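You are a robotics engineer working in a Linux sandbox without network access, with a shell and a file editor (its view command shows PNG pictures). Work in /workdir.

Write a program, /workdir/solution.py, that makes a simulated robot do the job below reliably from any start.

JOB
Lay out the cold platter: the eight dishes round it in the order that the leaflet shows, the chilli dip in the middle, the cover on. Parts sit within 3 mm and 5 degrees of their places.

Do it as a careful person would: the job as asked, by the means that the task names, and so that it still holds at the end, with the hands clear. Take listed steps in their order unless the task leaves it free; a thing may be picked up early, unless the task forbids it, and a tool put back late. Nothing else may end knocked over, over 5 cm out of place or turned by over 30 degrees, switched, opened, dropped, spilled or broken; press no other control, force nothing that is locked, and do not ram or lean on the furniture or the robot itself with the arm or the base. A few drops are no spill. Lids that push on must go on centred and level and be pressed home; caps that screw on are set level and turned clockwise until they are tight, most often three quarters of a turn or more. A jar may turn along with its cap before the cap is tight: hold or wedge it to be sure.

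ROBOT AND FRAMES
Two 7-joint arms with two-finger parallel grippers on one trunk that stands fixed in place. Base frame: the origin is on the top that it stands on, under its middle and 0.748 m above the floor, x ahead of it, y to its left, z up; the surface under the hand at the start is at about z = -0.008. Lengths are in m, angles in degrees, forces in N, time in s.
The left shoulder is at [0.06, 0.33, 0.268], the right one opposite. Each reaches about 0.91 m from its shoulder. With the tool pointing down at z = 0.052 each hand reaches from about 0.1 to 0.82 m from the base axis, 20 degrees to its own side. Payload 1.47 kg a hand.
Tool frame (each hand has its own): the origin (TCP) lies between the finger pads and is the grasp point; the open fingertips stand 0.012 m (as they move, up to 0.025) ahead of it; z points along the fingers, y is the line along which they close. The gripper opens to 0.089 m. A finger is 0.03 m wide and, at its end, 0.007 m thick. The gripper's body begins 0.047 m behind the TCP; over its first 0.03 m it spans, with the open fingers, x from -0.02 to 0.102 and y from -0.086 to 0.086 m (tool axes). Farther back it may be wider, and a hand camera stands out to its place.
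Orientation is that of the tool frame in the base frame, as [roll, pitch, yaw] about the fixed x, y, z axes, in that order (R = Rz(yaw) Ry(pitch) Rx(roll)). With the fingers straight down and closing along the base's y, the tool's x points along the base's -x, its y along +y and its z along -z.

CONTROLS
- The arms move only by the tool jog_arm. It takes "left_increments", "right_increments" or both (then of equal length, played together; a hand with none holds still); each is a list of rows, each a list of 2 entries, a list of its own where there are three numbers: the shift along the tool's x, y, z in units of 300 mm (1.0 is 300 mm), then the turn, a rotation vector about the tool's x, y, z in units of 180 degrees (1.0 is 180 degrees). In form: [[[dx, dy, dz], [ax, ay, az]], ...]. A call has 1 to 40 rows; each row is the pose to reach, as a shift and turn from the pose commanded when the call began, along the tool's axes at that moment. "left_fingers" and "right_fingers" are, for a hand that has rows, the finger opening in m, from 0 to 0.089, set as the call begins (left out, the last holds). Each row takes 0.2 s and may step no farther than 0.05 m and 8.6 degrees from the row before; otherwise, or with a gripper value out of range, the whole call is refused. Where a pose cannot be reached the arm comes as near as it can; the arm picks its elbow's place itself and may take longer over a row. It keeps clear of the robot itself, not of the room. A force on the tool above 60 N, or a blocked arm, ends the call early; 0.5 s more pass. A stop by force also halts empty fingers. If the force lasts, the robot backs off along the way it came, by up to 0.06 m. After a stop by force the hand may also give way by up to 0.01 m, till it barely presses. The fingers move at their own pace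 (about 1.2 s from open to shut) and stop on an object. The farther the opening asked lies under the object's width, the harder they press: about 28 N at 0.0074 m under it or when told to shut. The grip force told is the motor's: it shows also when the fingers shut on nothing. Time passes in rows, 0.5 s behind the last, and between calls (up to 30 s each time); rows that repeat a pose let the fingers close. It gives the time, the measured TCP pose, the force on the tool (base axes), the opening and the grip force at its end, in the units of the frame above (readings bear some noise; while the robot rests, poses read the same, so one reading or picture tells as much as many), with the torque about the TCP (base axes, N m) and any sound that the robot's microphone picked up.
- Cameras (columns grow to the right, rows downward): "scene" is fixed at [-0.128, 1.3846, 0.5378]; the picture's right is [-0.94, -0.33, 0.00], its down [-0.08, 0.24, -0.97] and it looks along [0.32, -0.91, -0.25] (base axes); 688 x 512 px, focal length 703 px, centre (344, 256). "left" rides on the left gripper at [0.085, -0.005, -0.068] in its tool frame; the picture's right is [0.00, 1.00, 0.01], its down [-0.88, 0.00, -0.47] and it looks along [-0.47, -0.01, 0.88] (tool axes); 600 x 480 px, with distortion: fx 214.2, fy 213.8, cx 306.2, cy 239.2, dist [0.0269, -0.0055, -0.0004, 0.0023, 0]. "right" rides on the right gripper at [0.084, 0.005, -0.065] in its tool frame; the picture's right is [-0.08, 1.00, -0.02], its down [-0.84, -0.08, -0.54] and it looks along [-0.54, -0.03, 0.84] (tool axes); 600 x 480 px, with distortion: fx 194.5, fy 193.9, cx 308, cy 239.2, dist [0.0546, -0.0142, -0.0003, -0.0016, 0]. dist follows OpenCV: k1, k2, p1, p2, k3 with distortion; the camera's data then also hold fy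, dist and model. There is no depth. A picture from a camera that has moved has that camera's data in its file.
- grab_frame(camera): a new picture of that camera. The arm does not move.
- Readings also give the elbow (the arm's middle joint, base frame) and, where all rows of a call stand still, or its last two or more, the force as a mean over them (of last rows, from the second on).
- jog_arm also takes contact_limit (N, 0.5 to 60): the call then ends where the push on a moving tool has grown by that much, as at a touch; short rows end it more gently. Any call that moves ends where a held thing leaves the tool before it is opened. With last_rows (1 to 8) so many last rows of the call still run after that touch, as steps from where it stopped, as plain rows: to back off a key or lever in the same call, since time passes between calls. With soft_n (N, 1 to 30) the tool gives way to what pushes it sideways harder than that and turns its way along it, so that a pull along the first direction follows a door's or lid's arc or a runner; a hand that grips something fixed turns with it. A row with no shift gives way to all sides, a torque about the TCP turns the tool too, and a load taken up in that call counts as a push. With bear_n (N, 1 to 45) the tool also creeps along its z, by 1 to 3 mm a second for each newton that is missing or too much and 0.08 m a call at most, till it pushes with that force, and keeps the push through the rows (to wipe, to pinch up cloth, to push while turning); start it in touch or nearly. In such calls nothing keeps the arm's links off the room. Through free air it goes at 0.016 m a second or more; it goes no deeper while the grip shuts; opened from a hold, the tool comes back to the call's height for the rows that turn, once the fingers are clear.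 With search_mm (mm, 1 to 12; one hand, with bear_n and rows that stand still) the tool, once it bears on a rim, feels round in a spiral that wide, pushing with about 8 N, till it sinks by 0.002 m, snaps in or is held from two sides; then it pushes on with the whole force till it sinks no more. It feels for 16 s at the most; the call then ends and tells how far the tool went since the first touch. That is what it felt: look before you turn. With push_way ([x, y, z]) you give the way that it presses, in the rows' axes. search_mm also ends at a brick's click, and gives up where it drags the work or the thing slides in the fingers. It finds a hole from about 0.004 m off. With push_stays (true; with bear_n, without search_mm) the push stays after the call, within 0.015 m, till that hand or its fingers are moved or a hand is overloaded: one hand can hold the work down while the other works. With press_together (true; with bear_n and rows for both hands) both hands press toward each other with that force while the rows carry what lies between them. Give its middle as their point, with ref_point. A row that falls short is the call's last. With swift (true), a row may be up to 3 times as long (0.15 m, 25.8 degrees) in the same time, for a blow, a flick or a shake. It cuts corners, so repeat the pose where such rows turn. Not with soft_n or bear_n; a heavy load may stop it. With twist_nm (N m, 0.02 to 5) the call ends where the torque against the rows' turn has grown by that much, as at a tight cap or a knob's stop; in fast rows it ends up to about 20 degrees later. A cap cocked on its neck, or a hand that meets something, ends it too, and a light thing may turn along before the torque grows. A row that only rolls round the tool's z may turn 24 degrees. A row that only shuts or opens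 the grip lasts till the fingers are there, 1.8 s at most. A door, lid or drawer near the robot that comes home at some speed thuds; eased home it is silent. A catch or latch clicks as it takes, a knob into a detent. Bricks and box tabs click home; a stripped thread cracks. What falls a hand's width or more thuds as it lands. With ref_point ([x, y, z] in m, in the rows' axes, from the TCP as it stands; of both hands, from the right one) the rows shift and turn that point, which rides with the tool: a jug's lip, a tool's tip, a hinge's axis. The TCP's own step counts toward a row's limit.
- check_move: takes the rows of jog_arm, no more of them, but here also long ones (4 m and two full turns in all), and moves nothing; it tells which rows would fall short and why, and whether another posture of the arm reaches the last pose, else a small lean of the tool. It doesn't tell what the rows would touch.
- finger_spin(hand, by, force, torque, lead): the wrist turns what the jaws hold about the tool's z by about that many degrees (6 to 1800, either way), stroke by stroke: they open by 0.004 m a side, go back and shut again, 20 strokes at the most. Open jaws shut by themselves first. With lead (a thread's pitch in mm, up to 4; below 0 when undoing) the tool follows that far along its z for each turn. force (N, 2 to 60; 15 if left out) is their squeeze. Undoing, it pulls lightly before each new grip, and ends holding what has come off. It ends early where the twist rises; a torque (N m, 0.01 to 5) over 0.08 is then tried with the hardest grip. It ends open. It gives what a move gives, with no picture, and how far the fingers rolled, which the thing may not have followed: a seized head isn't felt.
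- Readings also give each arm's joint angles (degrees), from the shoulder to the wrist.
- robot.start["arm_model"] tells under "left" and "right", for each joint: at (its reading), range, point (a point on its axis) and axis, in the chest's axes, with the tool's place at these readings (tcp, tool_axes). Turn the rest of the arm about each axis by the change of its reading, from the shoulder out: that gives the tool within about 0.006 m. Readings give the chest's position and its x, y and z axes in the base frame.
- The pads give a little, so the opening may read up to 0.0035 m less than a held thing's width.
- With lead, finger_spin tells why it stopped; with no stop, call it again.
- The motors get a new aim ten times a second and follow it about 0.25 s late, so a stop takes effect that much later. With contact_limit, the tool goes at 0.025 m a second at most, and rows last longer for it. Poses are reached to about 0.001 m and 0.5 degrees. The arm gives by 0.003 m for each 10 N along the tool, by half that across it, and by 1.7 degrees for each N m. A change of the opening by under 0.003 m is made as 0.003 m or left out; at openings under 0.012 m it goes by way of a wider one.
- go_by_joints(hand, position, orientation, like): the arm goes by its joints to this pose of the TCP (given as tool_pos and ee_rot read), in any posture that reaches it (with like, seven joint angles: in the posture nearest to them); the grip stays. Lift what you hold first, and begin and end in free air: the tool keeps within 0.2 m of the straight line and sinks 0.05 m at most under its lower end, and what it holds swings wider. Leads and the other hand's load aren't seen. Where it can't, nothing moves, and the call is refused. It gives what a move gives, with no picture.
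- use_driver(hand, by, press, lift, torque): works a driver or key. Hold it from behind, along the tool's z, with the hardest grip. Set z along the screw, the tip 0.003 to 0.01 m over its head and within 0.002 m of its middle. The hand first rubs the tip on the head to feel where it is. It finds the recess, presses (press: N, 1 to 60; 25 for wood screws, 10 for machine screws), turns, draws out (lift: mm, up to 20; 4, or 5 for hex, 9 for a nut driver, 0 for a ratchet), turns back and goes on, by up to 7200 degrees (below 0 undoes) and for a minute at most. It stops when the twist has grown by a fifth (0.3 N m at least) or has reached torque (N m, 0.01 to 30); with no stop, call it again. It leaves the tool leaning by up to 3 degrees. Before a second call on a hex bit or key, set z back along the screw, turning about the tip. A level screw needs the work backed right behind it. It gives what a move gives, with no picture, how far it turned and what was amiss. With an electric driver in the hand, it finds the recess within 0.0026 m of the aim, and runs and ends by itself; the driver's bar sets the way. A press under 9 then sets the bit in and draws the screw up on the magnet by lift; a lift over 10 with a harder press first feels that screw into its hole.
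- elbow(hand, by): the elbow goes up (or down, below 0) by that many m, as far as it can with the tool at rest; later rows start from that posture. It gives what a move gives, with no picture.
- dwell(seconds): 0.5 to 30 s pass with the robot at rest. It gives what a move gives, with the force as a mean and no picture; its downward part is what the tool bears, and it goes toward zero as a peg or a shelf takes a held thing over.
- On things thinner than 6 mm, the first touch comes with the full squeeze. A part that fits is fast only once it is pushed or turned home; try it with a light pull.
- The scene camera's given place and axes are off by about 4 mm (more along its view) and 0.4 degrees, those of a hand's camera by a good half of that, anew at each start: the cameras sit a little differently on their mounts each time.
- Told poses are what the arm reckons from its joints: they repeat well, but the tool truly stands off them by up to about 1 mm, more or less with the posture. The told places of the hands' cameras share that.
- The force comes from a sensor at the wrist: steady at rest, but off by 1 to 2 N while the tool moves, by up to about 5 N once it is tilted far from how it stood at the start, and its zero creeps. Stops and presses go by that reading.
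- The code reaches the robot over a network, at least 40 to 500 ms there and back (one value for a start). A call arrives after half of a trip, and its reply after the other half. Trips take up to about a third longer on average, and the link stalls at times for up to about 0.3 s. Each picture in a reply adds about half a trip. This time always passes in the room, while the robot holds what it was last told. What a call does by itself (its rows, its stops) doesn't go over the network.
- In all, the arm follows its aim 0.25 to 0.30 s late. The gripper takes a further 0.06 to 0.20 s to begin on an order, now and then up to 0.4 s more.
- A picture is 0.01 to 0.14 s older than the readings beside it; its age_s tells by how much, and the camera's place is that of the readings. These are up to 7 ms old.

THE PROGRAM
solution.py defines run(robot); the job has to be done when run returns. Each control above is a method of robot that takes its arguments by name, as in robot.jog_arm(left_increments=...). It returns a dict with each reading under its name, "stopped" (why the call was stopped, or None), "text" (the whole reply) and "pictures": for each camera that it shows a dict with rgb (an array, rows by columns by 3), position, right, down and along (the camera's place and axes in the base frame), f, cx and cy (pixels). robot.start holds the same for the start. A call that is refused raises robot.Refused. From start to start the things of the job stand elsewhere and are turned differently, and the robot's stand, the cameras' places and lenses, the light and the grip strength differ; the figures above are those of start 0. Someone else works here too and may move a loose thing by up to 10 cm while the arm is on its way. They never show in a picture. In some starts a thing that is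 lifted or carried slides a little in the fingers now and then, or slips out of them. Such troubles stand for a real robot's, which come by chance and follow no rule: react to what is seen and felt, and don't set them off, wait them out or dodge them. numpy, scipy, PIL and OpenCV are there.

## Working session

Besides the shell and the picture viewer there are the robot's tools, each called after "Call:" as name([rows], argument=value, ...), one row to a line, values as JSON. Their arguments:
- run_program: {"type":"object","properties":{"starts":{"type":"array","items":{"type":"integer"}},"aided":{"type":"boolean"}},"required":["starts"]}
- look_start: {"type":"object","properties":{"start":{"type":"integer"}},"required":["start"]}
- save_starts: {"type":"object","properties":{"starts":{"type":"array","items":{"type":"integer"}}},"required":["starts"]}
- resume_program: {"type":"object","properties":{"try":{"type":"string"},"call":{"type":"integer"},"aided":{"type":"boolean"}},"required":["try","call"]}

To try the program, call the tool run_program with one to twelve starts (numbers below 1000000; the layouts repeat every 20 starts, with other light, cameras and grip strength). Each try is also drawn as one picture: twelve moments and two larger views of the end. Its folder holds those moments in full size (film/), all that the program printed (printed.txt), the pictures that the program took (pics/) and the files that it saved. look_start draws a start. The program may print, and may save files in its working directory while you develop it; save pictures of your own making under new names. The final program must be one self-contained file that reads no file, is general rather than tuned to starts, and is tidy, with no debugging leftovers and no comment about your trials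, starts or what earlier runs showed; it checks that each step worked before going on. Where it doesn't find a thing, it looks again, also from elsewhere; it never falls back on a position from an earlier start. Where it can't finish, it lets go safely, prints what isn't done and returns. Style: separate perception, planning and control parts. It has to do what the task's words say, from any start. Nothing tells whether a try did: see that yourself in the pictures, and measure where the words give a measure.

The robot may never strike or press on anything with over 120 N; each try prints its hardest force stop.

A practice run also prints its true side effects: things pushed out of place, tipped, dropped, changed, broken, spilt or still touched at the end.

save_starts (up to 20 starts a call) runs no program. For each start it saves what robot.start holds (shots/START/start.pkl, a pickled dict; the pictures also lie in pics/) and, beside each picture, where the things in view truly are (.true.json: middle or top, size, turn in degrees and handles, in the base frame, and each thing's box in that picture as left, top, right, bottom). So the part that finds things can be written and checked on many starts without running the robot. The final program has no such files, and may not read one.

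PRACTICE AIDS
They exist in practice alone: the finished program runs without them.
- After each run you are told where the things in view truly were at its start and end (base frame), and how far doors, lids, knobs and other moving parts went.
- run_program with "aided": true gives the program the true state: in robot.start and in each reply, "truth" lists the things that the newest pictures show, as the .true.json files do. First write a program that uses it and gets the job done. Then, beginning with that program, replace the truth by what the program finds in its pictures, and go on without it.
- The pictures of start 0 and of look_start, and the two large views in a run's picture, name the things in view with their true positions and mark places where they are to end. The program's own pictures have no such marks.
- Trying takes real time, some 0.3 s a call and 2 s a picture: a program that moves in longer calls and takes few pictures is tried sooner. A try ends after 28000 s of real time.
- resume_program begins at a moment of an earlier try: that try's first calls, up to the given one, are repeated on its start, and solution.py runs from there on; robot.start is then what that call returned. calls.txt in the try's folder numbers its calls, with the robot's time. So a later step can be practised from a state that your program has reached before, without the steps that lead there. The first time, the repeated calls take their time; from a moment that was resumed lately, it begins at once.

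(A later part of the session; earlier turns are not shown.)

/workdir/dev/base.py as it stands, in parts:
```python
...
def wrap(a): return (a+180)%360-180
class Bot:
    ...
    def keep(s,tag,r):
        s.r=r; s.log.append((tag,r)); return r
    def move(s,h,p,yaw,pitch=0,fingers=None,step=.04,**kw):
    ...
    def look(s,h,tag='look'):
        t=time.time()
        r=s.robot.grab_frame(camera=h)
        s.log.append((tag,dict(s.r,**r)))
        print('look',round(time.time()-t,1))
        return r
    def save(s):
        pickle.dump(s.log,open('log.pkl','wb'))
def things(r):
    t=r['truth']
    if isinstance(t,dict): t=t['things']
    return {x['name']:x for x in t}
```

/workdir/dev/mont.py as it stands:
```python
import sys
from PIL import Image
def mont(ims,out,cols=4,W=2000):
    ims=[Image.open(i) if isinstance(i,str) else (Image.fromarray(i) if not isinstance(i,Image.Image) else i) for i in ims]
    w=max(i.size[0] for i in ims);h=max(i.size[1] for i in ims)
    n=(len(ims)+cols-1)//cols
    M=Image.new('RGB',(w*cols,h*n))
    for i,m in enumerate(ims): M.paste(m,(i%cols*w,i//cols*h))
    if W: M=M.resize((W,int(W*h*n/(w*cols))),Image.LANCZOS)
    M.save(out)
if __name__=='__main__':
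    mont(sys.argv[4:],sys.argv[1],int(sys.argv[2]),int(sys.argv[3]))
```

View /tmp/m.png

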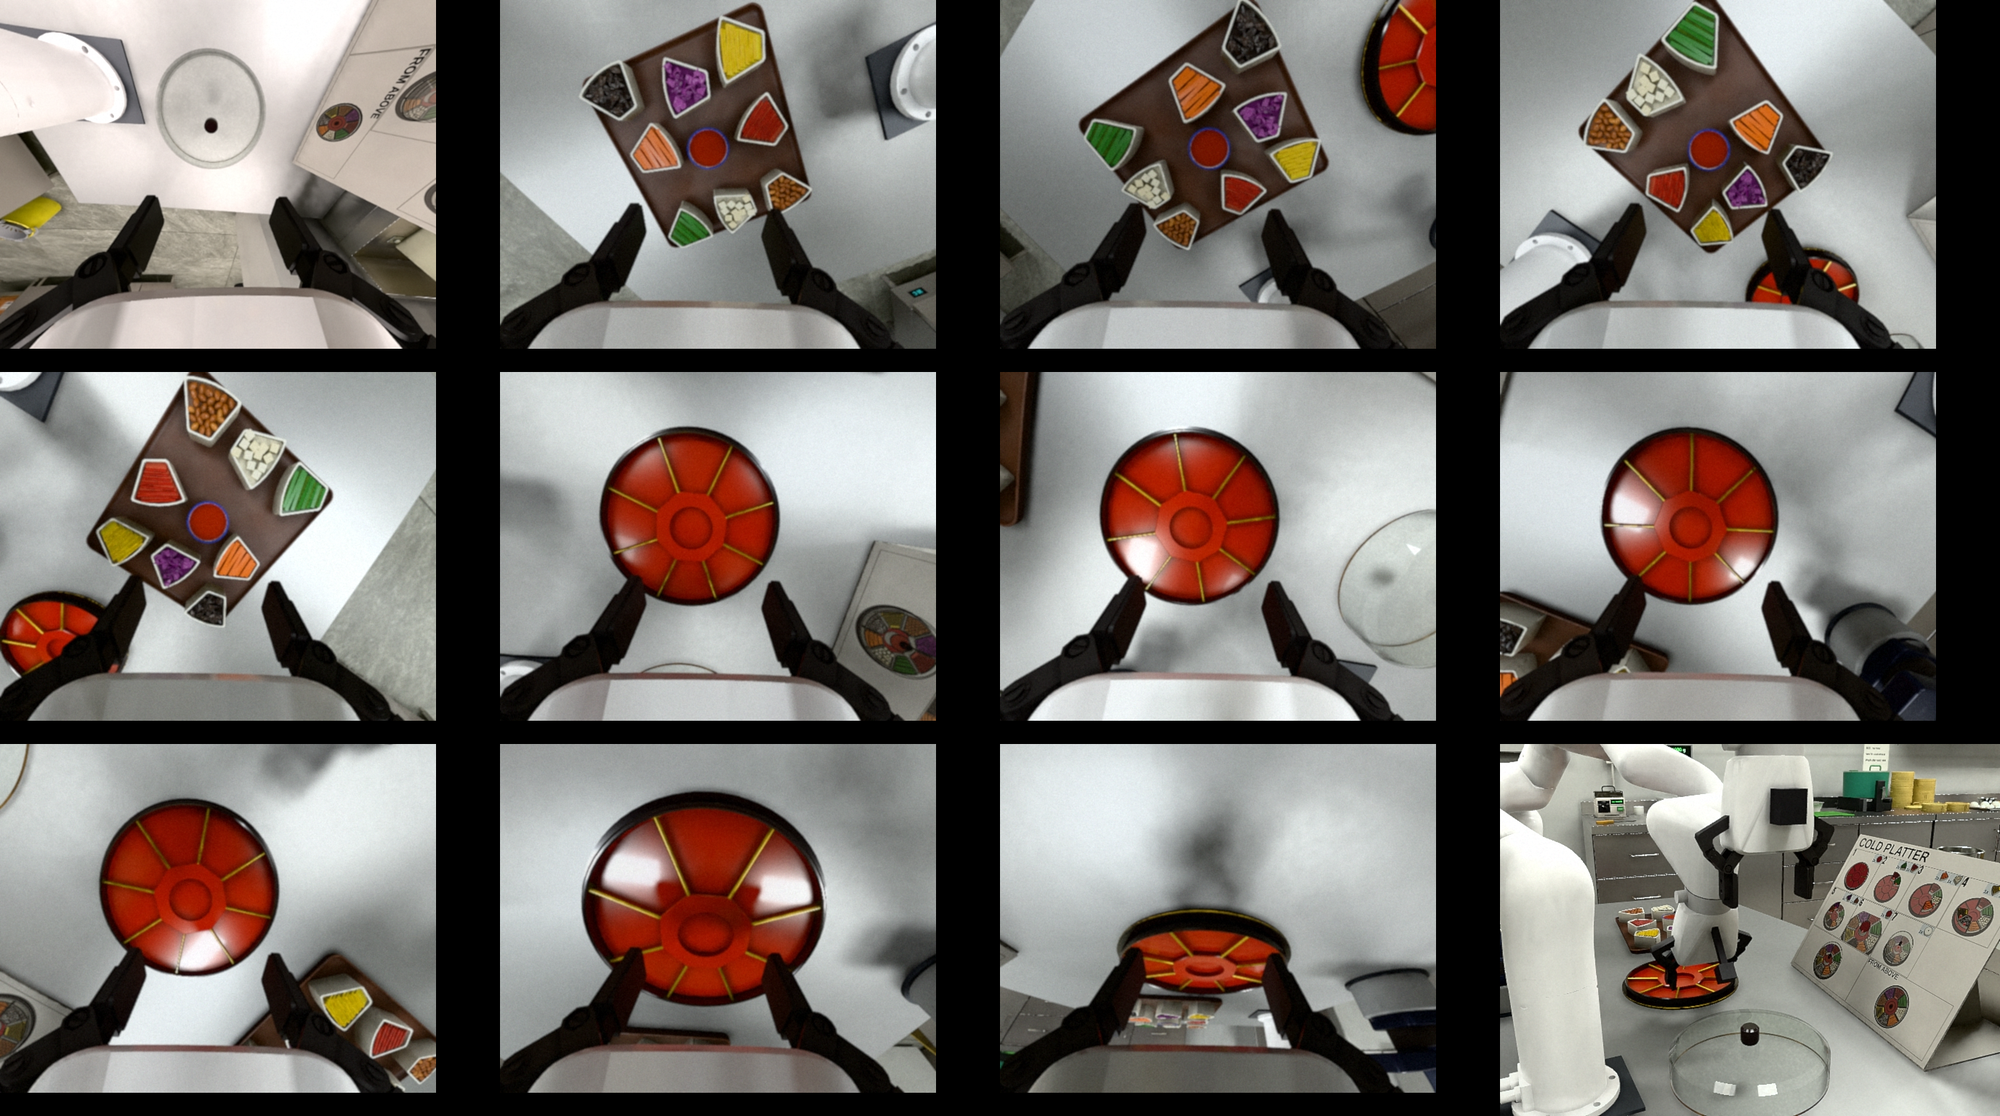

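```bash
cd /workdir; cat > dev/cam.py <<'E'
import numpy as np, cv2
def project(p,X):
    R=np.array([p['right'],p['down'],p['along']])
    c=(X-p['position'])@R.T
    x=c[...,0]/c[...,2];y=c[...,1]/c[...,2]
    k1,k2,p1,p2,k3=p.get('dist',np.zeros(5))
    r2=x*x+y*y; g=1+k1*r2+k2*r2*r2+k3*r2**3
    u=x*g+2*p1*x*y+p2*(r2+2*x*x); v=y*g+p1*(r2+2*y*y)+2*p2*x*y
    return np.stack([u*p['f']+p['cx'],v*p.get('fy',p['f'])+p['cy']],-1)
def ortho(p,c,yaw,half,res):
    n=int(2*half/res); a=(np.arange(n)-(n-1)/2)*res
    X,Y=np.meshgrid(a,-a); t=np.radians(yaw)
    W=np.stack([c[0]+X*np.cos(t)-Y*np.sin(t),c[1]+X*np.sin(t)+Y*np.cos(t),X*0+c[2]],-1)
    uv=project(p,W).astype(np.float32)
    return cv2.remap(p['rgb'],uv[...,0],uv[...,1],cv2.INTER_CUBIC)
E
cat > /tmp/a.py <<'E'
import sys; sys.path.insert(0,'dev')
from cam import *; from mont import *; from base import things
import pickle
L=pickle.load(open('runs/003_start7/log.pkl','rb'))
T=things(L[0][1])
P=[r['pictures']['left'] for t,r in L if t=='platter']
D=[r['pictures']['left'] for t,r in L if t=='tray']
ims=[ortho(P[4],[.3,-.055,.008],-137,.125,.00025),cv2.resize(P[5]['rgb'][180:430,155:405],None,fx=4,fy=4,interpolation=cv2.INTER_CUBIC)]
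S=np.array(Image.open('shots/7/pics/000_scene.png'))
ims.append(cv2.resize(S[200:400,150:350],None,fx=5,fy=5,interpolation=cv2.INTER_CUBIC))
S=np.array(Image.open('shots/15/pics/000_scene.png'))
ims.append(cv2.resize(S[262:512,205:455],None,fx=4,fy=4,interpolation=cv2.INTER_CUBIC))
mont(ims,'/tmp/m.png',2,1600)
ims=[]
for n in ['roast pork dish','carrot dish','red cabbage dish','chilli dip pot']:
  for p in D:
    t=T[n]; ims.append(ortho(p,t['centre'][:2]+[t['foot_top_z'][1]-.001],t['yaw'],.05,.00025))
mont(ims,'/tmp/m2.png',4,1600)
E
python3 /tmp/a.py
```

```text
(no output)
```

View /tmp/m.png

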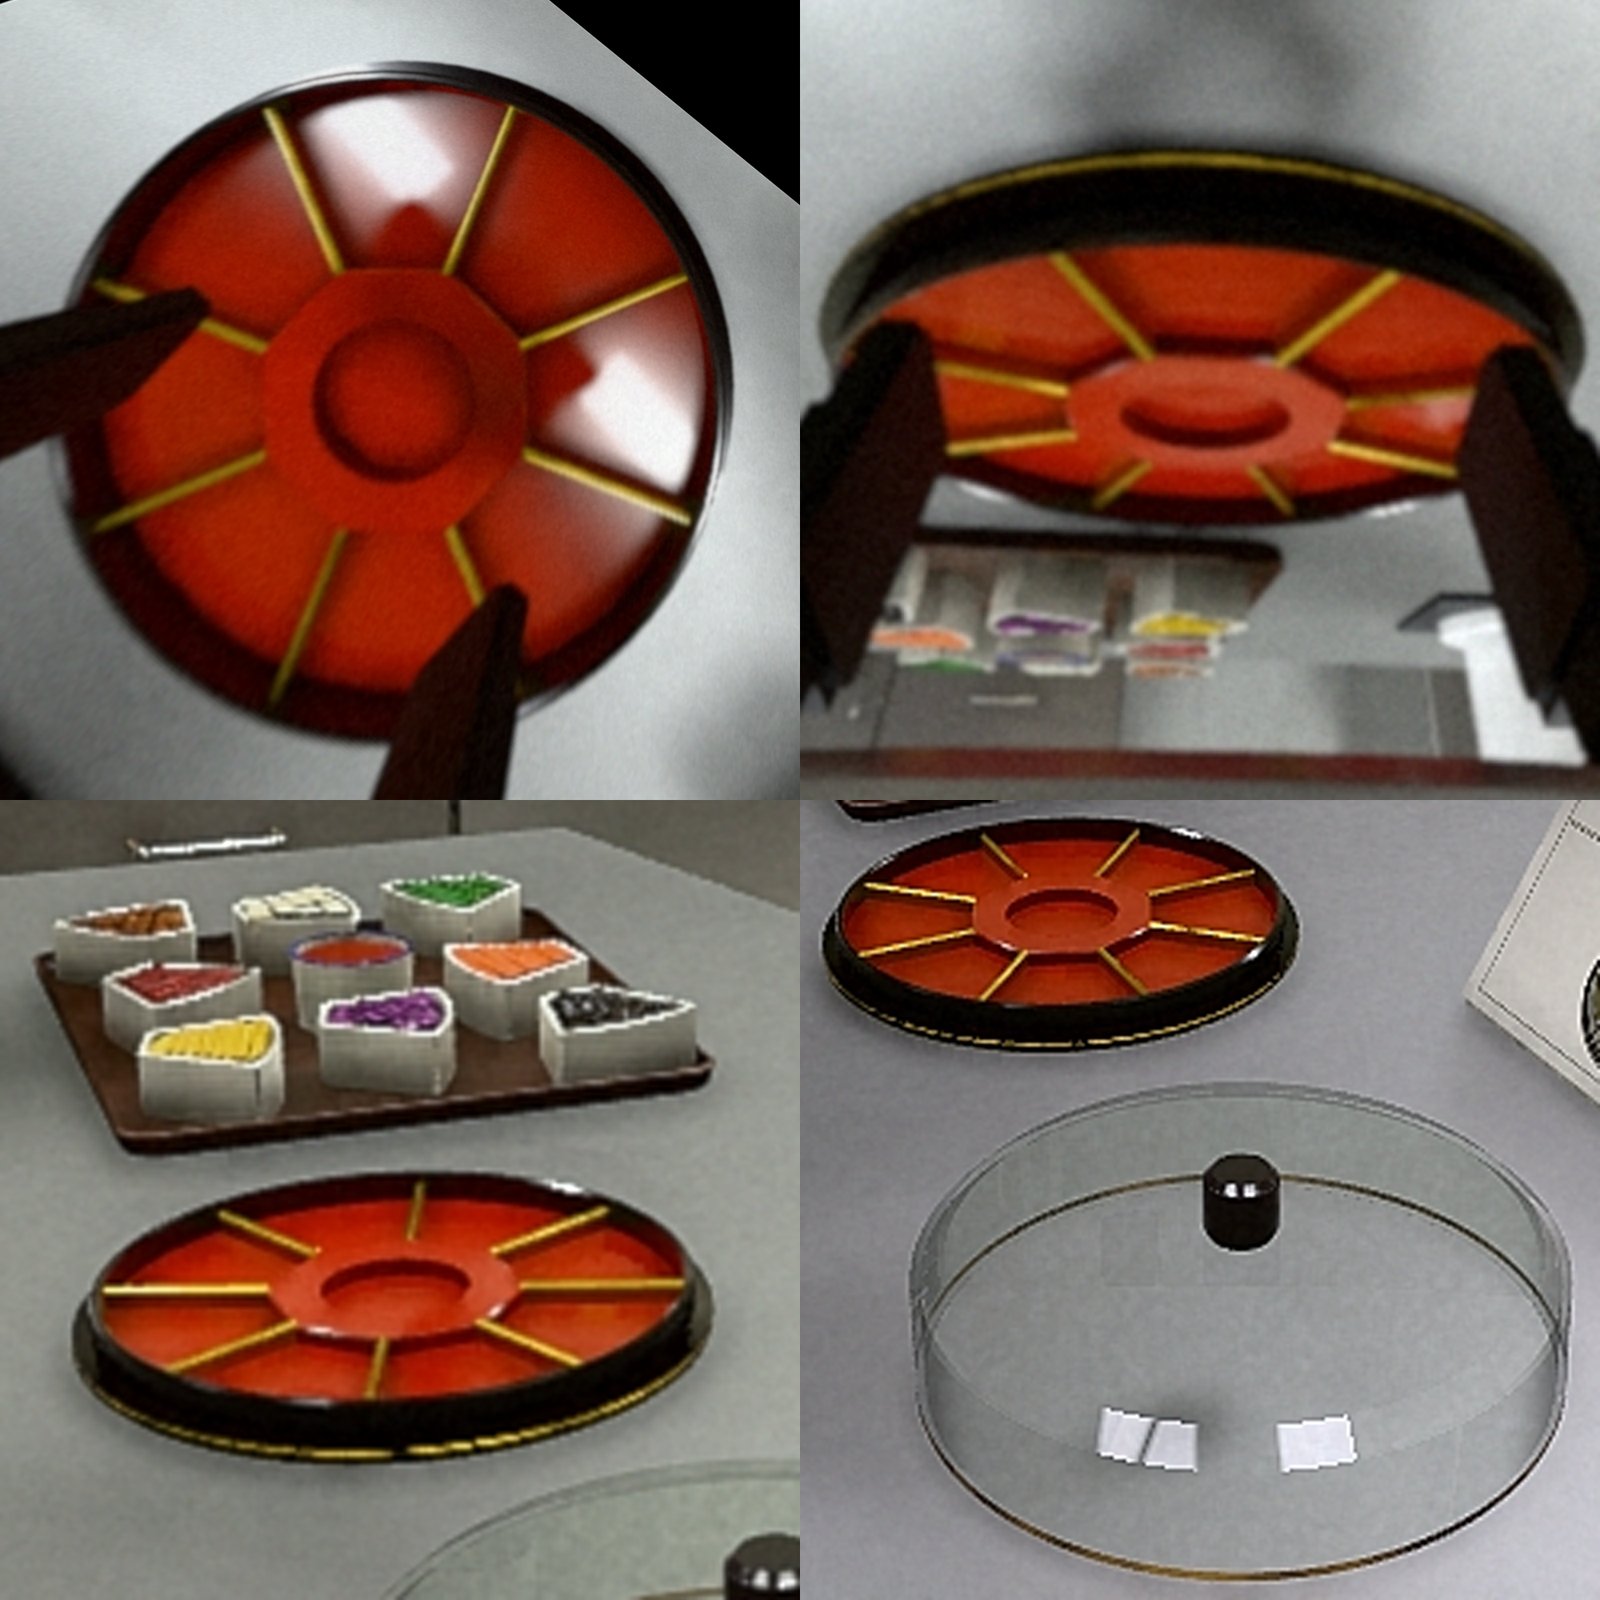

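View /tmp/m2.png

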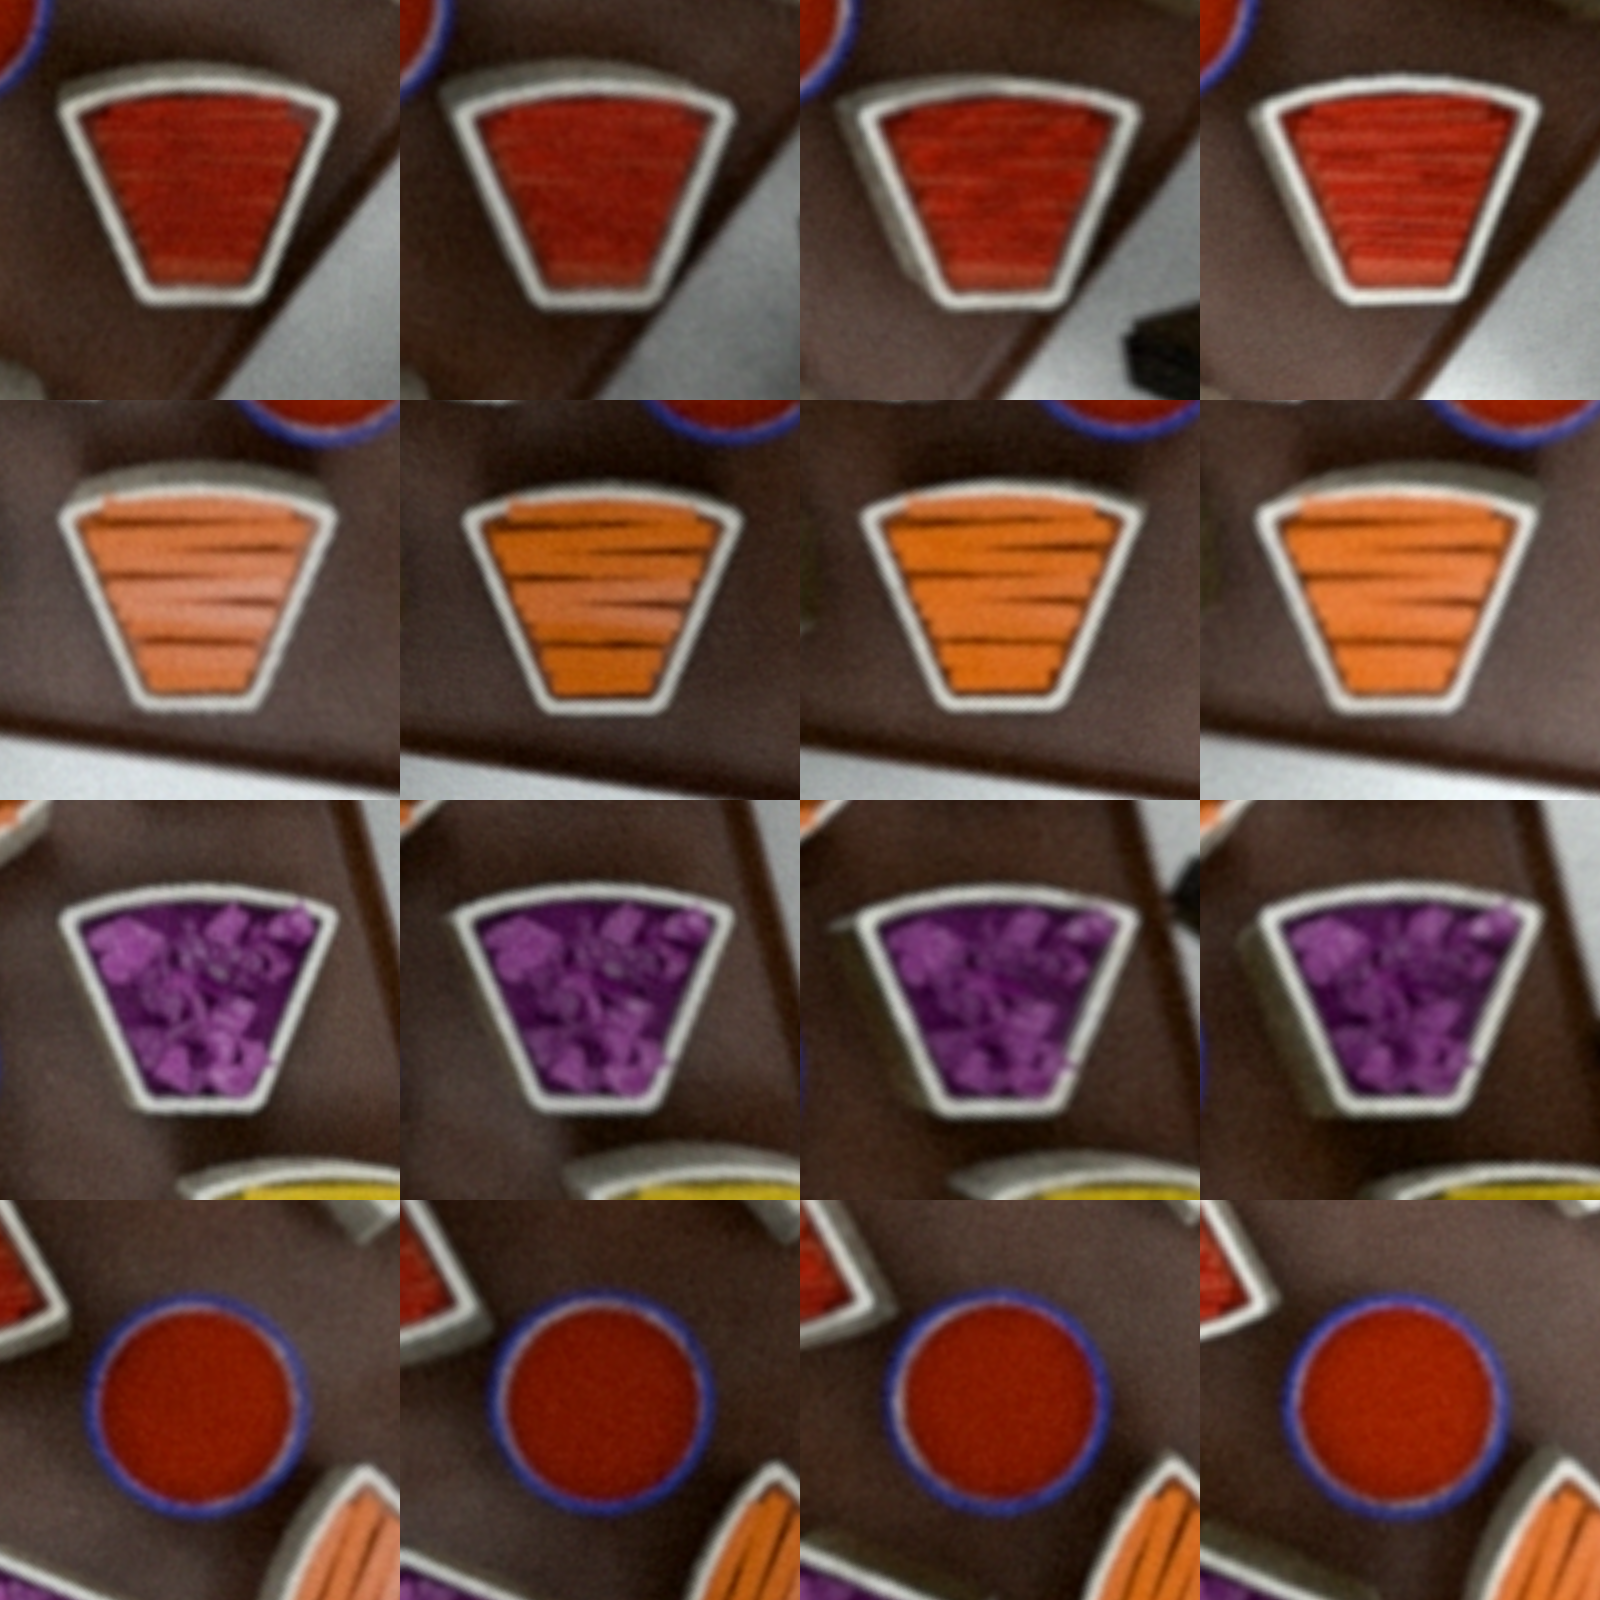

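```bash
cd /workdir; cat dev/base.py > solution.py; cat >> solution.py <<'E'
def tip(w): return .012+np.sqrt(.055**2-(.035465-(.0889-w)/2)**2)-.042039
def show(b,n):
    t=things(b.look('left','chk')).get(n); print('   TRUTH',t and (t['centre'],t['yaw'],t['tilt'],t['foot_top_z']))
def run(robot):
    b=Bot(robot); b.log.append(('start',robot.start))
    T=things(robot.start)
    P=T['lacquer platter']; pl=np.array(P['centre']); S=P['size'][0]; tz=P['foot_top_z'][0]
    b.move('right',[.22,-.65,.28],-65)
    r=robot.check_move(left_increments=[[[0,0,.5],[0,0,0]],[[0,-3,.5],[0,0,0]],[[1.2,0,.5],[0,0,0]],[[0,0,0],[0,0,.9]]]); print({k:v for k,v in r.items() if k!='truth'})
    r=robot.check_move(left_increments=[[[0,0,.5],[0,0,0]]]); print({k:v for k,v in r.items() if k!='truth'})
    for k,n in enumerate(['roast pork dish','cucumber dish','tofu dish','carrot dish']):
        t=T[n]; c=np.array(t['centre']); w=t['size'][1]; top=t['foot_top_z'][1]; H=t['size'][2]
        a=P['yaw']+90-45*k
        goal=pl[:2]+.323*S*np.array([np.cos(np.radians(a)),np.sin(np.radians(a))])
        goal+=[(0,0),(.003,0),(0,.003),(-.003,0)][k]@np.array([[np.cos(np.radians(a)),np.sin(np.radians(a))],[-np.sin(np.radians(a)),np.cos(np.radians(a))]])
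        az=lambda q: np.degrees(np.arctan2(q[1]-.33,q[0]-.06))
        fl=min((0,180),key=lambda f:max(abs(wrap(t['yaw']+f-az(c))),abs(wrap(a-90+f-az(goal)))))
        y0=t['yaw']+fl;y1=a-90+fl
        zg=top-.011+tip(w)
        print('=====',n,'goal',goal,a-90,'zg',zg,'foot below tcp',zg-t['foot_top_z'][0])
        b.move('left',[c[0],c[1],zg+.035],y0,fingers=w+.014); show(b,n)
        r=b.move('left',[c[0],c[1],zg],y0,step=.005,contact_limit=6)
        r=b.keep('grip',robot.jog_arm(left_increments=[[[0,0,0],[0,0,0]]],left_fingers=w-.009)); print(r['text'] if k==0 else (r['left_gripper_width'],r['left_wrist_force']))
        show(b,n)
        b.move('left',[c[0],c[1],zg+.045],y0,step=.015); show(b,n)
        b.move('left',[goal[0],goal[1],zg+.045],y1);b.move('left',[goal[0],goal[1],zg+.025],y1); show(b,n)
        r=b.move('left',[goal[0],goal[1],zg-.004],y1,step=.002,contact_limit=4); print(r['text'] if k==0 else r['left_tool_pos']); show(b,n)
        r=robot.dwell(seconds=.5); print(r['left_wrist_force'],r['left_ft_torque'],r['left_tool_pos'])
        r=b.keep('open',robot.jog_arm(left_increments=[[[0,0,0],[0,0,0]]],left_fingers=w+.012)); print(r['left_tool_pos'],r['left_wrist_force'],r['clock'])
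        b.move('left',[goal[0],goal[1],zg+.045],y1); show(b,n)
        b.look('scene')
    b.save()
E
sed -i "s/^        print('look'.*$//" solution.py dev/base.py
```

```text
(no output)
```

Call:
run_program(starts=[7], aided=true)

```text
start 7: the program ran to its end; ended at 121 s after 71 calls; force stops 0; side effects: none; picture: runs/004_start7/film.png
truly, at the start (base frame, m): lacquer platter middle [0.3, -0.055, 0.005], turned -137.0 degrees; roast pork dish middle [0.31, 0.282, 0.014], turned -148.0 degrees; cucumber dish middle [0.48, 0.376, 0.014], turned 108.0 degrees; tofu dish middle [0.397, 0.378, 0.014], turned -92.0 degrees; carrot dish middle [0.462, 0.247, 0.014], turned 94.0 degrees; black fungus dish middle [0.468, 0.161, 0.014], turned -170.0 degrees; pickled radish dish middle [0.303, 0.187, 0.014], turned -110.0 degrees; peanut dish middle [0.321, 0.385, 0.014], turned 12.0 degrees; red cabbage dish middle [0.381, 0.194, 0.014], turned -110.0 degrees; chilli dip pot middle [0.392, 0.275, 0.017], turned 26.0 degrees; platter cover middle [0.287, -0.377, 0.031], turned -93.0 degrees; brown tray middle [0.392, 0.275, 0.002], turned -95.0 degrees; cold platter leaflet middle [0.614, -0.278, 0.128], turned -95.0 degrees
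truly, at the end (base frame, m): lacquer platter middle [0.3, -0.055, 0.005], turned -137.0 degrees; roast pork dish middle [0.322, -0.053, 0.025], turned -170.0 degrees; cucumber dish middle [0.299, -0.126, 0.018], turned 179.0 degrees; tofu dish middle [0.25, -0.103, 0.018], turned 133.0 degrees; carrot dish middle [0.23, -0.053, 0.018], turned 88.0 degrees; black fungus dish middle [0.468, 0.161, 0.014], turned -170.0 degrees; pickled radish dish middle [0.303, 0.187, 0.014], turned -110.0 degrees; red cabbage dish middle [0.381, 0.194, 0.014], turned -110.0 degrees; chilli dip pot middle [0.392, 0.275, 0.017], turned 26.0 degrees; platter cover middle [0.287, -0.377, 0.031], turned -93.0 degrees; brown tray middle [0.392, 0.275, 0.002], turned -95.0 degrees; cold platter leaflet middle [0.614, -0.278, 0.128], turned -95.0 degrees
133.0, 1, [0.022, 0.052])
move left 15 rows [-0.   0.7  9.3] [ 0.   0.  -0.3] stopped in row 13 (left hand): the force on the tool changed by as much as was asked; the commanded pose now lies on the row's line, as far along as the tool got [] [63.6, 18.2, 2.7, 127.5, -1.6, 34.3, 20.7] [-0.3, 0.8, -0.2] 0.0568 22.4 87.0 3.8
[0.2505, -0.1045, 0.0437]
   TRUTH ([0.25, -0.103, 0.018], 133.0, 1, [0.003, 0.033])
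[0.1, 0.4, -0.1] [-0.04, -0.03, 0.02] [0.2504, -0.1046, 0.0437]
[0.2504, -0.1046, 0.0437] [-0.6, 0.1, -0.3] 91.2
move left 1 rows [ 0.6 -0.6  0.4] [-0.2 -0.2  0.2] None [] [62.9, 13.4, 3.4, 126.1, -0.8, 40.7, 19.6] [0.0, 0.5, 0.1] 0.0688 0.0 92.5 1.2
   TRUTH ([0.25, -0.103, 0.018], 133.0, 0, [0.003, 0.032])
===== carrot dish goal [ 0.23262707 -0.05264729] -272.0 zg 0.03838244275494417 foot below tcp 0.03938244275494417
move left 11 rows [-1.   0.7  0.5] [-0.2  0.2  0. ] None [] [28.8, 4.3, -17.2, 140.8, 2.6, 35.2, -76.4] [0.1, -0.2, 0.2] 0.072 0.1 97.2 2.2
   TRUTH ([0.462, 0.247, 0.014], 94.0, 0, [-0.001, 0.028])
move left 8 rows [0.5 0.  0. ] [ 0.2 -0.4 -0.1] None [] [28.3, 10.2, -16.0, 141.3, 5.0, 28.8, -77.6] [-0.1, 0.1, 0.0] 0.072 0.1 100.6 1.8
(0.0564, [-0.4, 0.1, 0.0])
   TRUTH ([0.462, 0.247, 0.014], 94.0, 0, [-0.001, 0.028])
move left 3 rows [-0.2  0.1  0.3] [ 0.1  0.1 -0.2] None [] [28.4, 2.9, -16.7, 140.4, 1.6, 36.7, -75.4] [-0.1, 0.2, -1.2] 0.0564 22.3 104.9 2.1
   TRUTH ([0.461, 0.247, 0.058], 94.0, 0, [0.044, 0.073])
move left 10 rows [-1.9  0.3 -0.3] [-0.   0.3  0.3] None [] [53.0, 4.2, 12.8, 138.9, -1.4, 36.7, -25.4] [0.0, -0.1, -1.1] 0.0564 22.6 108.8 3.5
move left 1 rows [ 0.8  0.5 -0.1] [ 0.1 -0.3 -0.3] None [] [58.4, 7.4, 7.1, 138.8, -2.0, 34.0, -24.5] [-0.2, 0.0, -1.1] 0.0564 22.6 110.2 1.5
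   TRUTH ([0.234, -0.056, 0.036], 88.0, 2, [0.02, 0.051])
move left 15 rows [ 0.6  0.7 19.5] [-0.1 -0.3 -0.2] stopped in row 8 (left hand): the force on the tool changed by as much as was asked; the commanded pose now lies on the row's line, as far along as the tool got [] [58.2, 8.8, 7.3, 139.1, -2.2, 32.5, -24.6] [-0.3, 0.0, -0.9] 0.0564 22.1 113.5 2.6
[0.2332, -0.0519, 0.0539]
   TRUTH ([0.233, -0.056, 0.026], 88.0, 2, [0.011, 0.042])
[-0.4, 1.2, -0.3] [-0.02, -0.02, -0.02] [0.2328, -0.0523, 0.0537]
[0.2328, -0.0524, 0.0537] [-0.1, 0.3, 0.4] 117.4
move left 1 rows [-0.2  0.5  0.1] [ 0.1  0.4 -0.1] None [] [57.8, 4.2, 7.9, 138.9, -0.8, 36.7, -25.6] [-0.1, 0.2, -0.4] 0.0688 0.2 118.7 0.8
   TRUTH ([0.23, -0.053, 0.018], 88.0, 0, [0.003, 0.032])
```

```bash
cd /workdir; cat $(ls -d runs/* | tail -1)/printed.txt | grep -v "^right_\|^chest" | cut -c1-900
```

```text
move right 30 rows [ 0.1 -0.6  0.1] [ 0.2 -0.3  0.3] None [] [-36.3, -25.3, -22.9, 130.6, -9.8, 73.4, 11.0] [0.2, -0.1, 0.3] 0.0888 0.1 6.9 3.8
{'stopped': None, 'text': 'left hand would fall short: row 2, 3, 4 (row 2: joint 1 at its end (1 is at the shoulder); short by 0.425 m and 0.0 degrees; another posture of the arm reaches the last pose)', 'left hand would fall short': 'row 2, 3, 4 (row 2: joint 1 at its end (1 is at the shoulder); short by 0.425 m and 0.0 degrees; another posture of the arm reaches the last pose)', 'pictures': {}}
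{'stopped': None, 'text': 'every row is in reach', 'every row is in reach': '', 'pictures': {}}
===== roast pork dish goal [ 0.34802223 -0.10649754] -137.0 zg 0.03838244275494417 foot below tcp 0.03938244275494417
move left 26 rows [-0.3 -0.1  0. ] [ 0.3 -0.1 -0.2] None [] [30.4, -28.0, -24.0, 170.3, -18.6, 37.4, 56.1] [-0.4, 0.0, 0.3] 0.0708 0.1 14.2 3.5
   TRUTH ([0.31, 0.282, 0.014], -148.0, 0, [-0.001, 0.028])
move left 8 rows [0.1 0.1 0.5] [-0.1  0.1  0. ] None [] [31.2, -18.5, -25.8, 171.8, -18.4, 26.0, 55.2] [0.0, -0.4, -0.2] 0.0708 0.2 17.7 1.7
clock: 19.4
left_tool_pos: [0.31, 0.2821, 0.0388]
left_ee_rot: [179.9, -0.2, 32.0]
left_wrist_force: [0.1, -0.3, -0.2]
left_mean force: [0.01, -0.35, 0.14]
left_ft_torque: [0.05, 0.0, 0.02]
left_gripper_width: 0.0568
left_grip_force: 22.4
left_joint angles: [31.1, -18.5, -25.7, 171.9, -18.5, 25.9, 55.3]
left_elbow: [0.031, 0.3738, 0.5609]
left joints allow a turn about the tool's z of: [260.0, -160.0]
   TRUTH ([0.31, 0.283, 0.014], -148.0, 0, [-0.001, 0.028])
move left 3 rows [ 0.5 -0.2 -0.1] [-0.1  0.1  0. ] None [] [29.6, -30.5, -22.9, 169.9, -18.0, 39.8, 55.5] [-0.4, 0.0, -1.4] 0.0568 22.6 21.9 2.1
   TRUTH ([0.311, 0.283, 0.058], -148.0, 0, [0.043, 0.072])
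move left 10 rows [-1.6 -0.   0.6] [ 0.2 -0.3  0.5] stopped in row 10 (left hand): the held thing left the tool; the commanded pose is now the measured one [] [59.2, 20.8, -2.8, 115.2, 1.9, 44.2, 97.8] [-0.1, 0.0, -0.2] 0.048 0.0 25.9 3.1
move left 1 rows [ 0.1 -1.   1.8] [ 0.2  0.1 -0. ] None [] [59.4, 23.2, -2.9, 115.2, 1.6, 41.9, 98.6] [0.0, 0.0, 4.2] 0.048 0.9 27.1 1.0
   TRUTH ([0.322, -0.053, 0.025], -172.0, 2, [0.009, 0.041])
move left 16 rows [-0.1 -0.3 30.5] [ 0.4  0.2 -0.1] stopped in row 2 (left hand): the force on the tool changed by as much as was asked; the commanded pose now lies on the row's line, as far along as the tool got [] [59.4, 23.2, -2.9, 115.2, 1.5, 42.1, 98.6] [-0.1, 0.5, 1.3] 0.048 0.4 29.2 1.7
clock: 29.2
left_tool_pos: [0.3479, -0.1068, 0.0649]
left_ee_rot: [-179.6, -0.2, 43.1]
left_wrist_force: [-0.1, 0.5, 1.3]
left_ft_torque: [0.05, 0.02, 0.0]
left_gripper_width: 0.048
left_grip_force: 0.4
left_joint angles: [59.4, 23.2, -2.9, 115.2, 1.5, 42.1, 98.6]
left_elbow: [0.146, 0.1913, 0.5169]
left joints allow a turn about the tool's z of: [310.0, -110.0]
stopped in row 2 (left hand): the force on the tool changed by as much as was asked; the commanded pose now lies on the row's line, as far along as the tool got
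   TRUTH ([0.322, -0.053, 0.025], -171.0, 2, [0.009, 0.04])
[0.1, 0.2, 0.4] [-0.01, 0.02, 0.01] [0.3479, -0.107, 0.0651]
[0.3479, -0.107, 0.065] [0.2, 0.5, 0.2] 33.3
move left 1 rows [0.3 0.3 0.2] [-0.4 -0.2 -0.1] None [] [59.2, 20.6, -2.8, 115.7, 1.6, 43.3, 98.4] [0.0, 0.3, 0.1] 0.0688 0.0 34.5 0.7
   TRUTH ([0.322, -0.053, 0.025], -171.0, 2, [0.009, 0.041])
===== cucumber dish goal [ 0.29743789 -0.12836928] -182.0 zg 0.03838244275494417 foot below tcp 0.03938244275494417
move left 14 rows [0.6 0.1 0.7] [ 0.2 -0.1  0.2] None [] [13.4, 6.5, -19.5, 138.1, 3.5, 35.6, -81.0] [0.1, 0.2, 0.1] 0.072 0.1 40.0 2.2
   TRUTH ([0.48, 0.376, 0.014], 108.0, 0, [-0.001, 0.028])
move left 8 rows [-0.1  0.1  0.5] [-0.1  0.2  0. ] None [] [12.2, 12.1, -17.9, 138.7, 7.7, 30.1, -84.0] [0.0, 0.1, -0.2] 0.072 0.1 43.6 1.7
(0.0568, [-0.3, -0.1, 0.5])
   TRUTH ([0.479, 0.376, 0.014], 108.0, 0, [-0.001, 0.028])
move left 3 rows [ 0.9 -0.6 -0.5] [-0.2 -0.2  0.1] None [] [13.0, 5.4, -19.1, 137.5, 2.7, 37.6, -80.2] [0.6, -0.2, -1.1] 0.0568 22.3 47.9 2.0
   TRUTH ([0.48, 0.375, 0.057], 108.0, 0, [0.042, 0.071])
move left 14 rows [ 1.5 -0.4 -1.4] [ 0.1  0.4 -0.2] None [] [57.0, 20.2, 6.0, 116.6, -3.5, 43.2, 63.4] [0.2, -0.3, -0.8] 0.0568 22.1 52.7 4.1
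move left 1 rows [-0.6 -0.1  0.3] [-0.2 -0.3 -0. ] None [] [56.6, 22.1, 6.3, 117.4, -3.0, 40.6, 62.7] [-0.7, 0.0, -1.4] 0.0568 22.7 54.0 1.3
   TRUTH ([0.298, -0.127, 0.037], 178.0, 0, [0.023, 0.052])
move left 15 rows [-0.5  1.4 18. ] [-0.1 -0.3 -0.1] stopped in row 8 (left hand): the force on the tool changed by as much as was asked; the commanded pose now lies on the row's line, as far along as the tool got [] [56.6, 23.3, 6.1, 117.8, -3.3, 39.1, 62.8] [0.2, 0.4, -0.5] 0.0568 21.8 57.4 2.9
[0.2969, -0.127, 0.0524]
   TRUTH ([0.298, -0.127, 0.027], 178.0, 0, [0.012, 0.041])
[0.2, 0.3, -0.5] [0.04, 0.04, 0.01] [0.2971, -0.1272, 0.0527]
[0.2971, -0.1282, 0.0533] [0.0, -0.2, -0.2] 61.3
move left 1 rows [ 0.1  0.6 -0.5] [-0.4 -0.1 -0. ] None [] [56.3, 19.8, 6.5, 117.2, -2.8, 42.9, 62.4] [-0.1, -0.3, 0.0] 0.0688 0.1 62.6 0.7
   TRUTH ([0.299, -0.126, 0.018], 178.0, 0, [0.003, 0.032])
===== tofu dish goal [ 0.25054846 -0.10521629] -227.0 zg 0.03838244275494417 foot below tcp 0.03938244275494417
move left 13 rows [ 1.2 -0.1  1.7] [-0.2 -0.   0.3] None [] [15.0, -8.5, -23.9, 154.5, -6.3, 33.2, 84.3] [0.3, -0.1, 0.0] 0.072 0.1 67.9 2.2
   TRUTH ([0.397, 0.378, 0.014], -92.0, 0, [-0.001, 0.028])
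move left 8 rows [-0.1 -0.1  0.3] [-0.2  0.2 -0.1] None [] [15.8, -1.1, -24.0, 155.7, -1.5, 25.1, 81.3] [0.2, 0.2, -0.2] 0.072 0.0 71.5 1.6
(0.0568, [0.2, 0.2, 0.5])
   TRUTH ([0.396, 0.378, 0.014], -92.0, 0, [-0.001, 0.028])
move left 3 rows [-1.  -0.4 -0.4] [ 0.2 -0.2 -0.1] None [] [18.8, -10.6, -28.0, 154.2, -8.2, 35.6, 86.0] [-0.2, 0.2, -0.7] 0.0568 22.3 76.1 1.9
   TRUTH ([0.396, 0.378, 0.058], -92.0, 1, [0.043, 0.073])
move left 17 rows [-0.6 -0.2 -0.3] [0.3 0.5 0.4] None [] [64.1, 13.1, 2.5, 126.8, -1.6, 39.8, 20.5] [0.1, 0.1, -1.0] 0.0568 22.1 81.2 5.0
move left 1 rows [ 0.1  1.  -0.7] [-0.  -0.1 -0.2] None [] [63.6, 15.7, 2.6, 127.1, -1.2, 37.3, 20.4] [-0.1, 0.4, -1.0] 0.0568 22.6 82.6 1.3
   TRUTH ([0.25, -0.102, 0.037], 133.0, 1, [0.022, 0.052])
move left 15 rows [-0.   0.7  9.3] [ 0.   0.  -0.3] stopped in row 13 (left hand): the force on the tool changed by as much as was asked; the commanded pose now lies on the row's line, as far along as the tool got [] [63.6, 18.2, 2.7, 127.5, -1.6, 34.3, 20.7] [-0.3, 0.8, -0.2] 0.0568 22.4 87.0 3.8
[0.2505, -0.1045, 0.0437]
   TRUTH ([0.25, -0.103, 0.018], 133.0, 1, [0.003, 0.033])
[0.1, 0.4, -0.1] [-0.04, -0.03, 0.02] [0.2504, -0.1046, 0.0437]
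[0.2504, -0.1046, 0.0437] [-0.6, 0.1, -0.3] 91.2
move left 1 rows [ 0.6 -0.6  0.4] [-0.2 -0.2  0.2] None [] [62.9, 13.4, 3.4, 126.1, -0.8, 40.7, 19.6] [0.0, 0.5, 0.1] 0.0688 0.0 92.5 1.2
   TRUTH ([0.25, -0.103, 0.018], 133.0, 0, [0.003, 0.032])
===== carrot dish goal [ 0.23262707 -0.05264729] -272.0 zg 0.03838244275494417 foot below tcp 0.03938244275494417
move left 11 rows [-1.   0.7  0.5] [-0.2  0.2  0. ] None [] [28.8, 4.3, -17.2, 140.8, 2.6, 35.2, -76.4] [0.1, -0.2, 0.2] 0.072 0.1 97.2 2.2
   TRUTH ([0.462, 0.247, 0.014], 94.0, 0, [-0.001, 0.028])
move left 8 rows [0.5 0.  0. ] [ 0.2 -0.4 -0.1] None [] [28.3, 10.2, -16.0, 141.3, 5.0, 28.8, -77.6] [-0.1, 0.1, 0.0] 0.072 0.1 100.6 1.8
(0.0564, [-0.4, 0.1, 0.0])
   TRUTH ([0.462, 0.247, 0.014], 94.0, 0, [-0.001, 0.028])
move left 3 rows [-0.2  0.1  0.3] [ 0.1  0.1 -0.2] None [] [28.4, 2.9, -16.7, 140.4, 1.6, 36.7, -75.4] [-0.1, 0.2, -1.2] 0.0564 22.3 104.9 2.1
   TRUTH ([0.461, 0.247, 0.058], 94.0, 0, [0.044, 0.073])
move left 10 rows [-1.9  0.3 -0.3] [-0.   0.3  0.3] None [] [53.0, 4.2, 12.8, 138.9, -1.4, 36.7, -25.4] [0.0, -0.1, -1.1] 0.0564 22.6 108.8 3.5
move left 1 rows [ 0.8  0.5 -0.1] [ 0.1 -0.3 -0.3] None [] [58.4, 7.4, 7.1, 138.8, -2.0, 34.0, -24.5] [-0.2, 0.0, -1.1] 0.0564 22.6 110.2 1.5
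   TRUTH ([0.234, -0.056, 0.036], 88.0, 2, [0.02, 0.051])
move left 15 rows [ 0.6  0.7 19.5] [-0.1 -0.3 -0.2] stopped in row 8 (left hand): the force on the tool changed by as much as was asked; the commanded pose now lies on the row's line, as far along as the tool got [] [58.2, 8.8, 7.3, 139.1, -2.2, 32.5, -24.6] [-0.3, 0.0, -0.9] 0.0564 22.1 113.5 2.6
[0.2332, -0.0519, 0.0539]
   TRUTH ([0.233, -0.056, 0.026], 88.0, 2, [0.011, 0.042])
[-0.4, 1.2, -0.3] [-0.02, -0.02, -0.02] [0.2328, -0.0523, 0.0537]
[0.2328, -0.0524, 0.0537] [-0.1, 0.3, 0.4] 117.4
move left 1 rows [-0.2  0.5  0.1] [ 0.1  0.4 -0.1] None [] [57.8, 4.2, 7.9, 138.9, -0.8, 36.7, -25.6] [-0.1, 0.2, -0.4] 0.0688 0.2 118.7 0.8
   TRUTH ([0.23, -0.053, 0.018], 88.0, 0, [0.003, 0.032])
```

```bash
cd /workdir; ls runs/004_start7/pics/*.png | wc -l; python3 dev/mont.py /tmp/m.png 4 2000 $(ls runs/004_start7/pics/*.png | sed -n '4,7p;18,31p' | head -16)
```

```text
31
```

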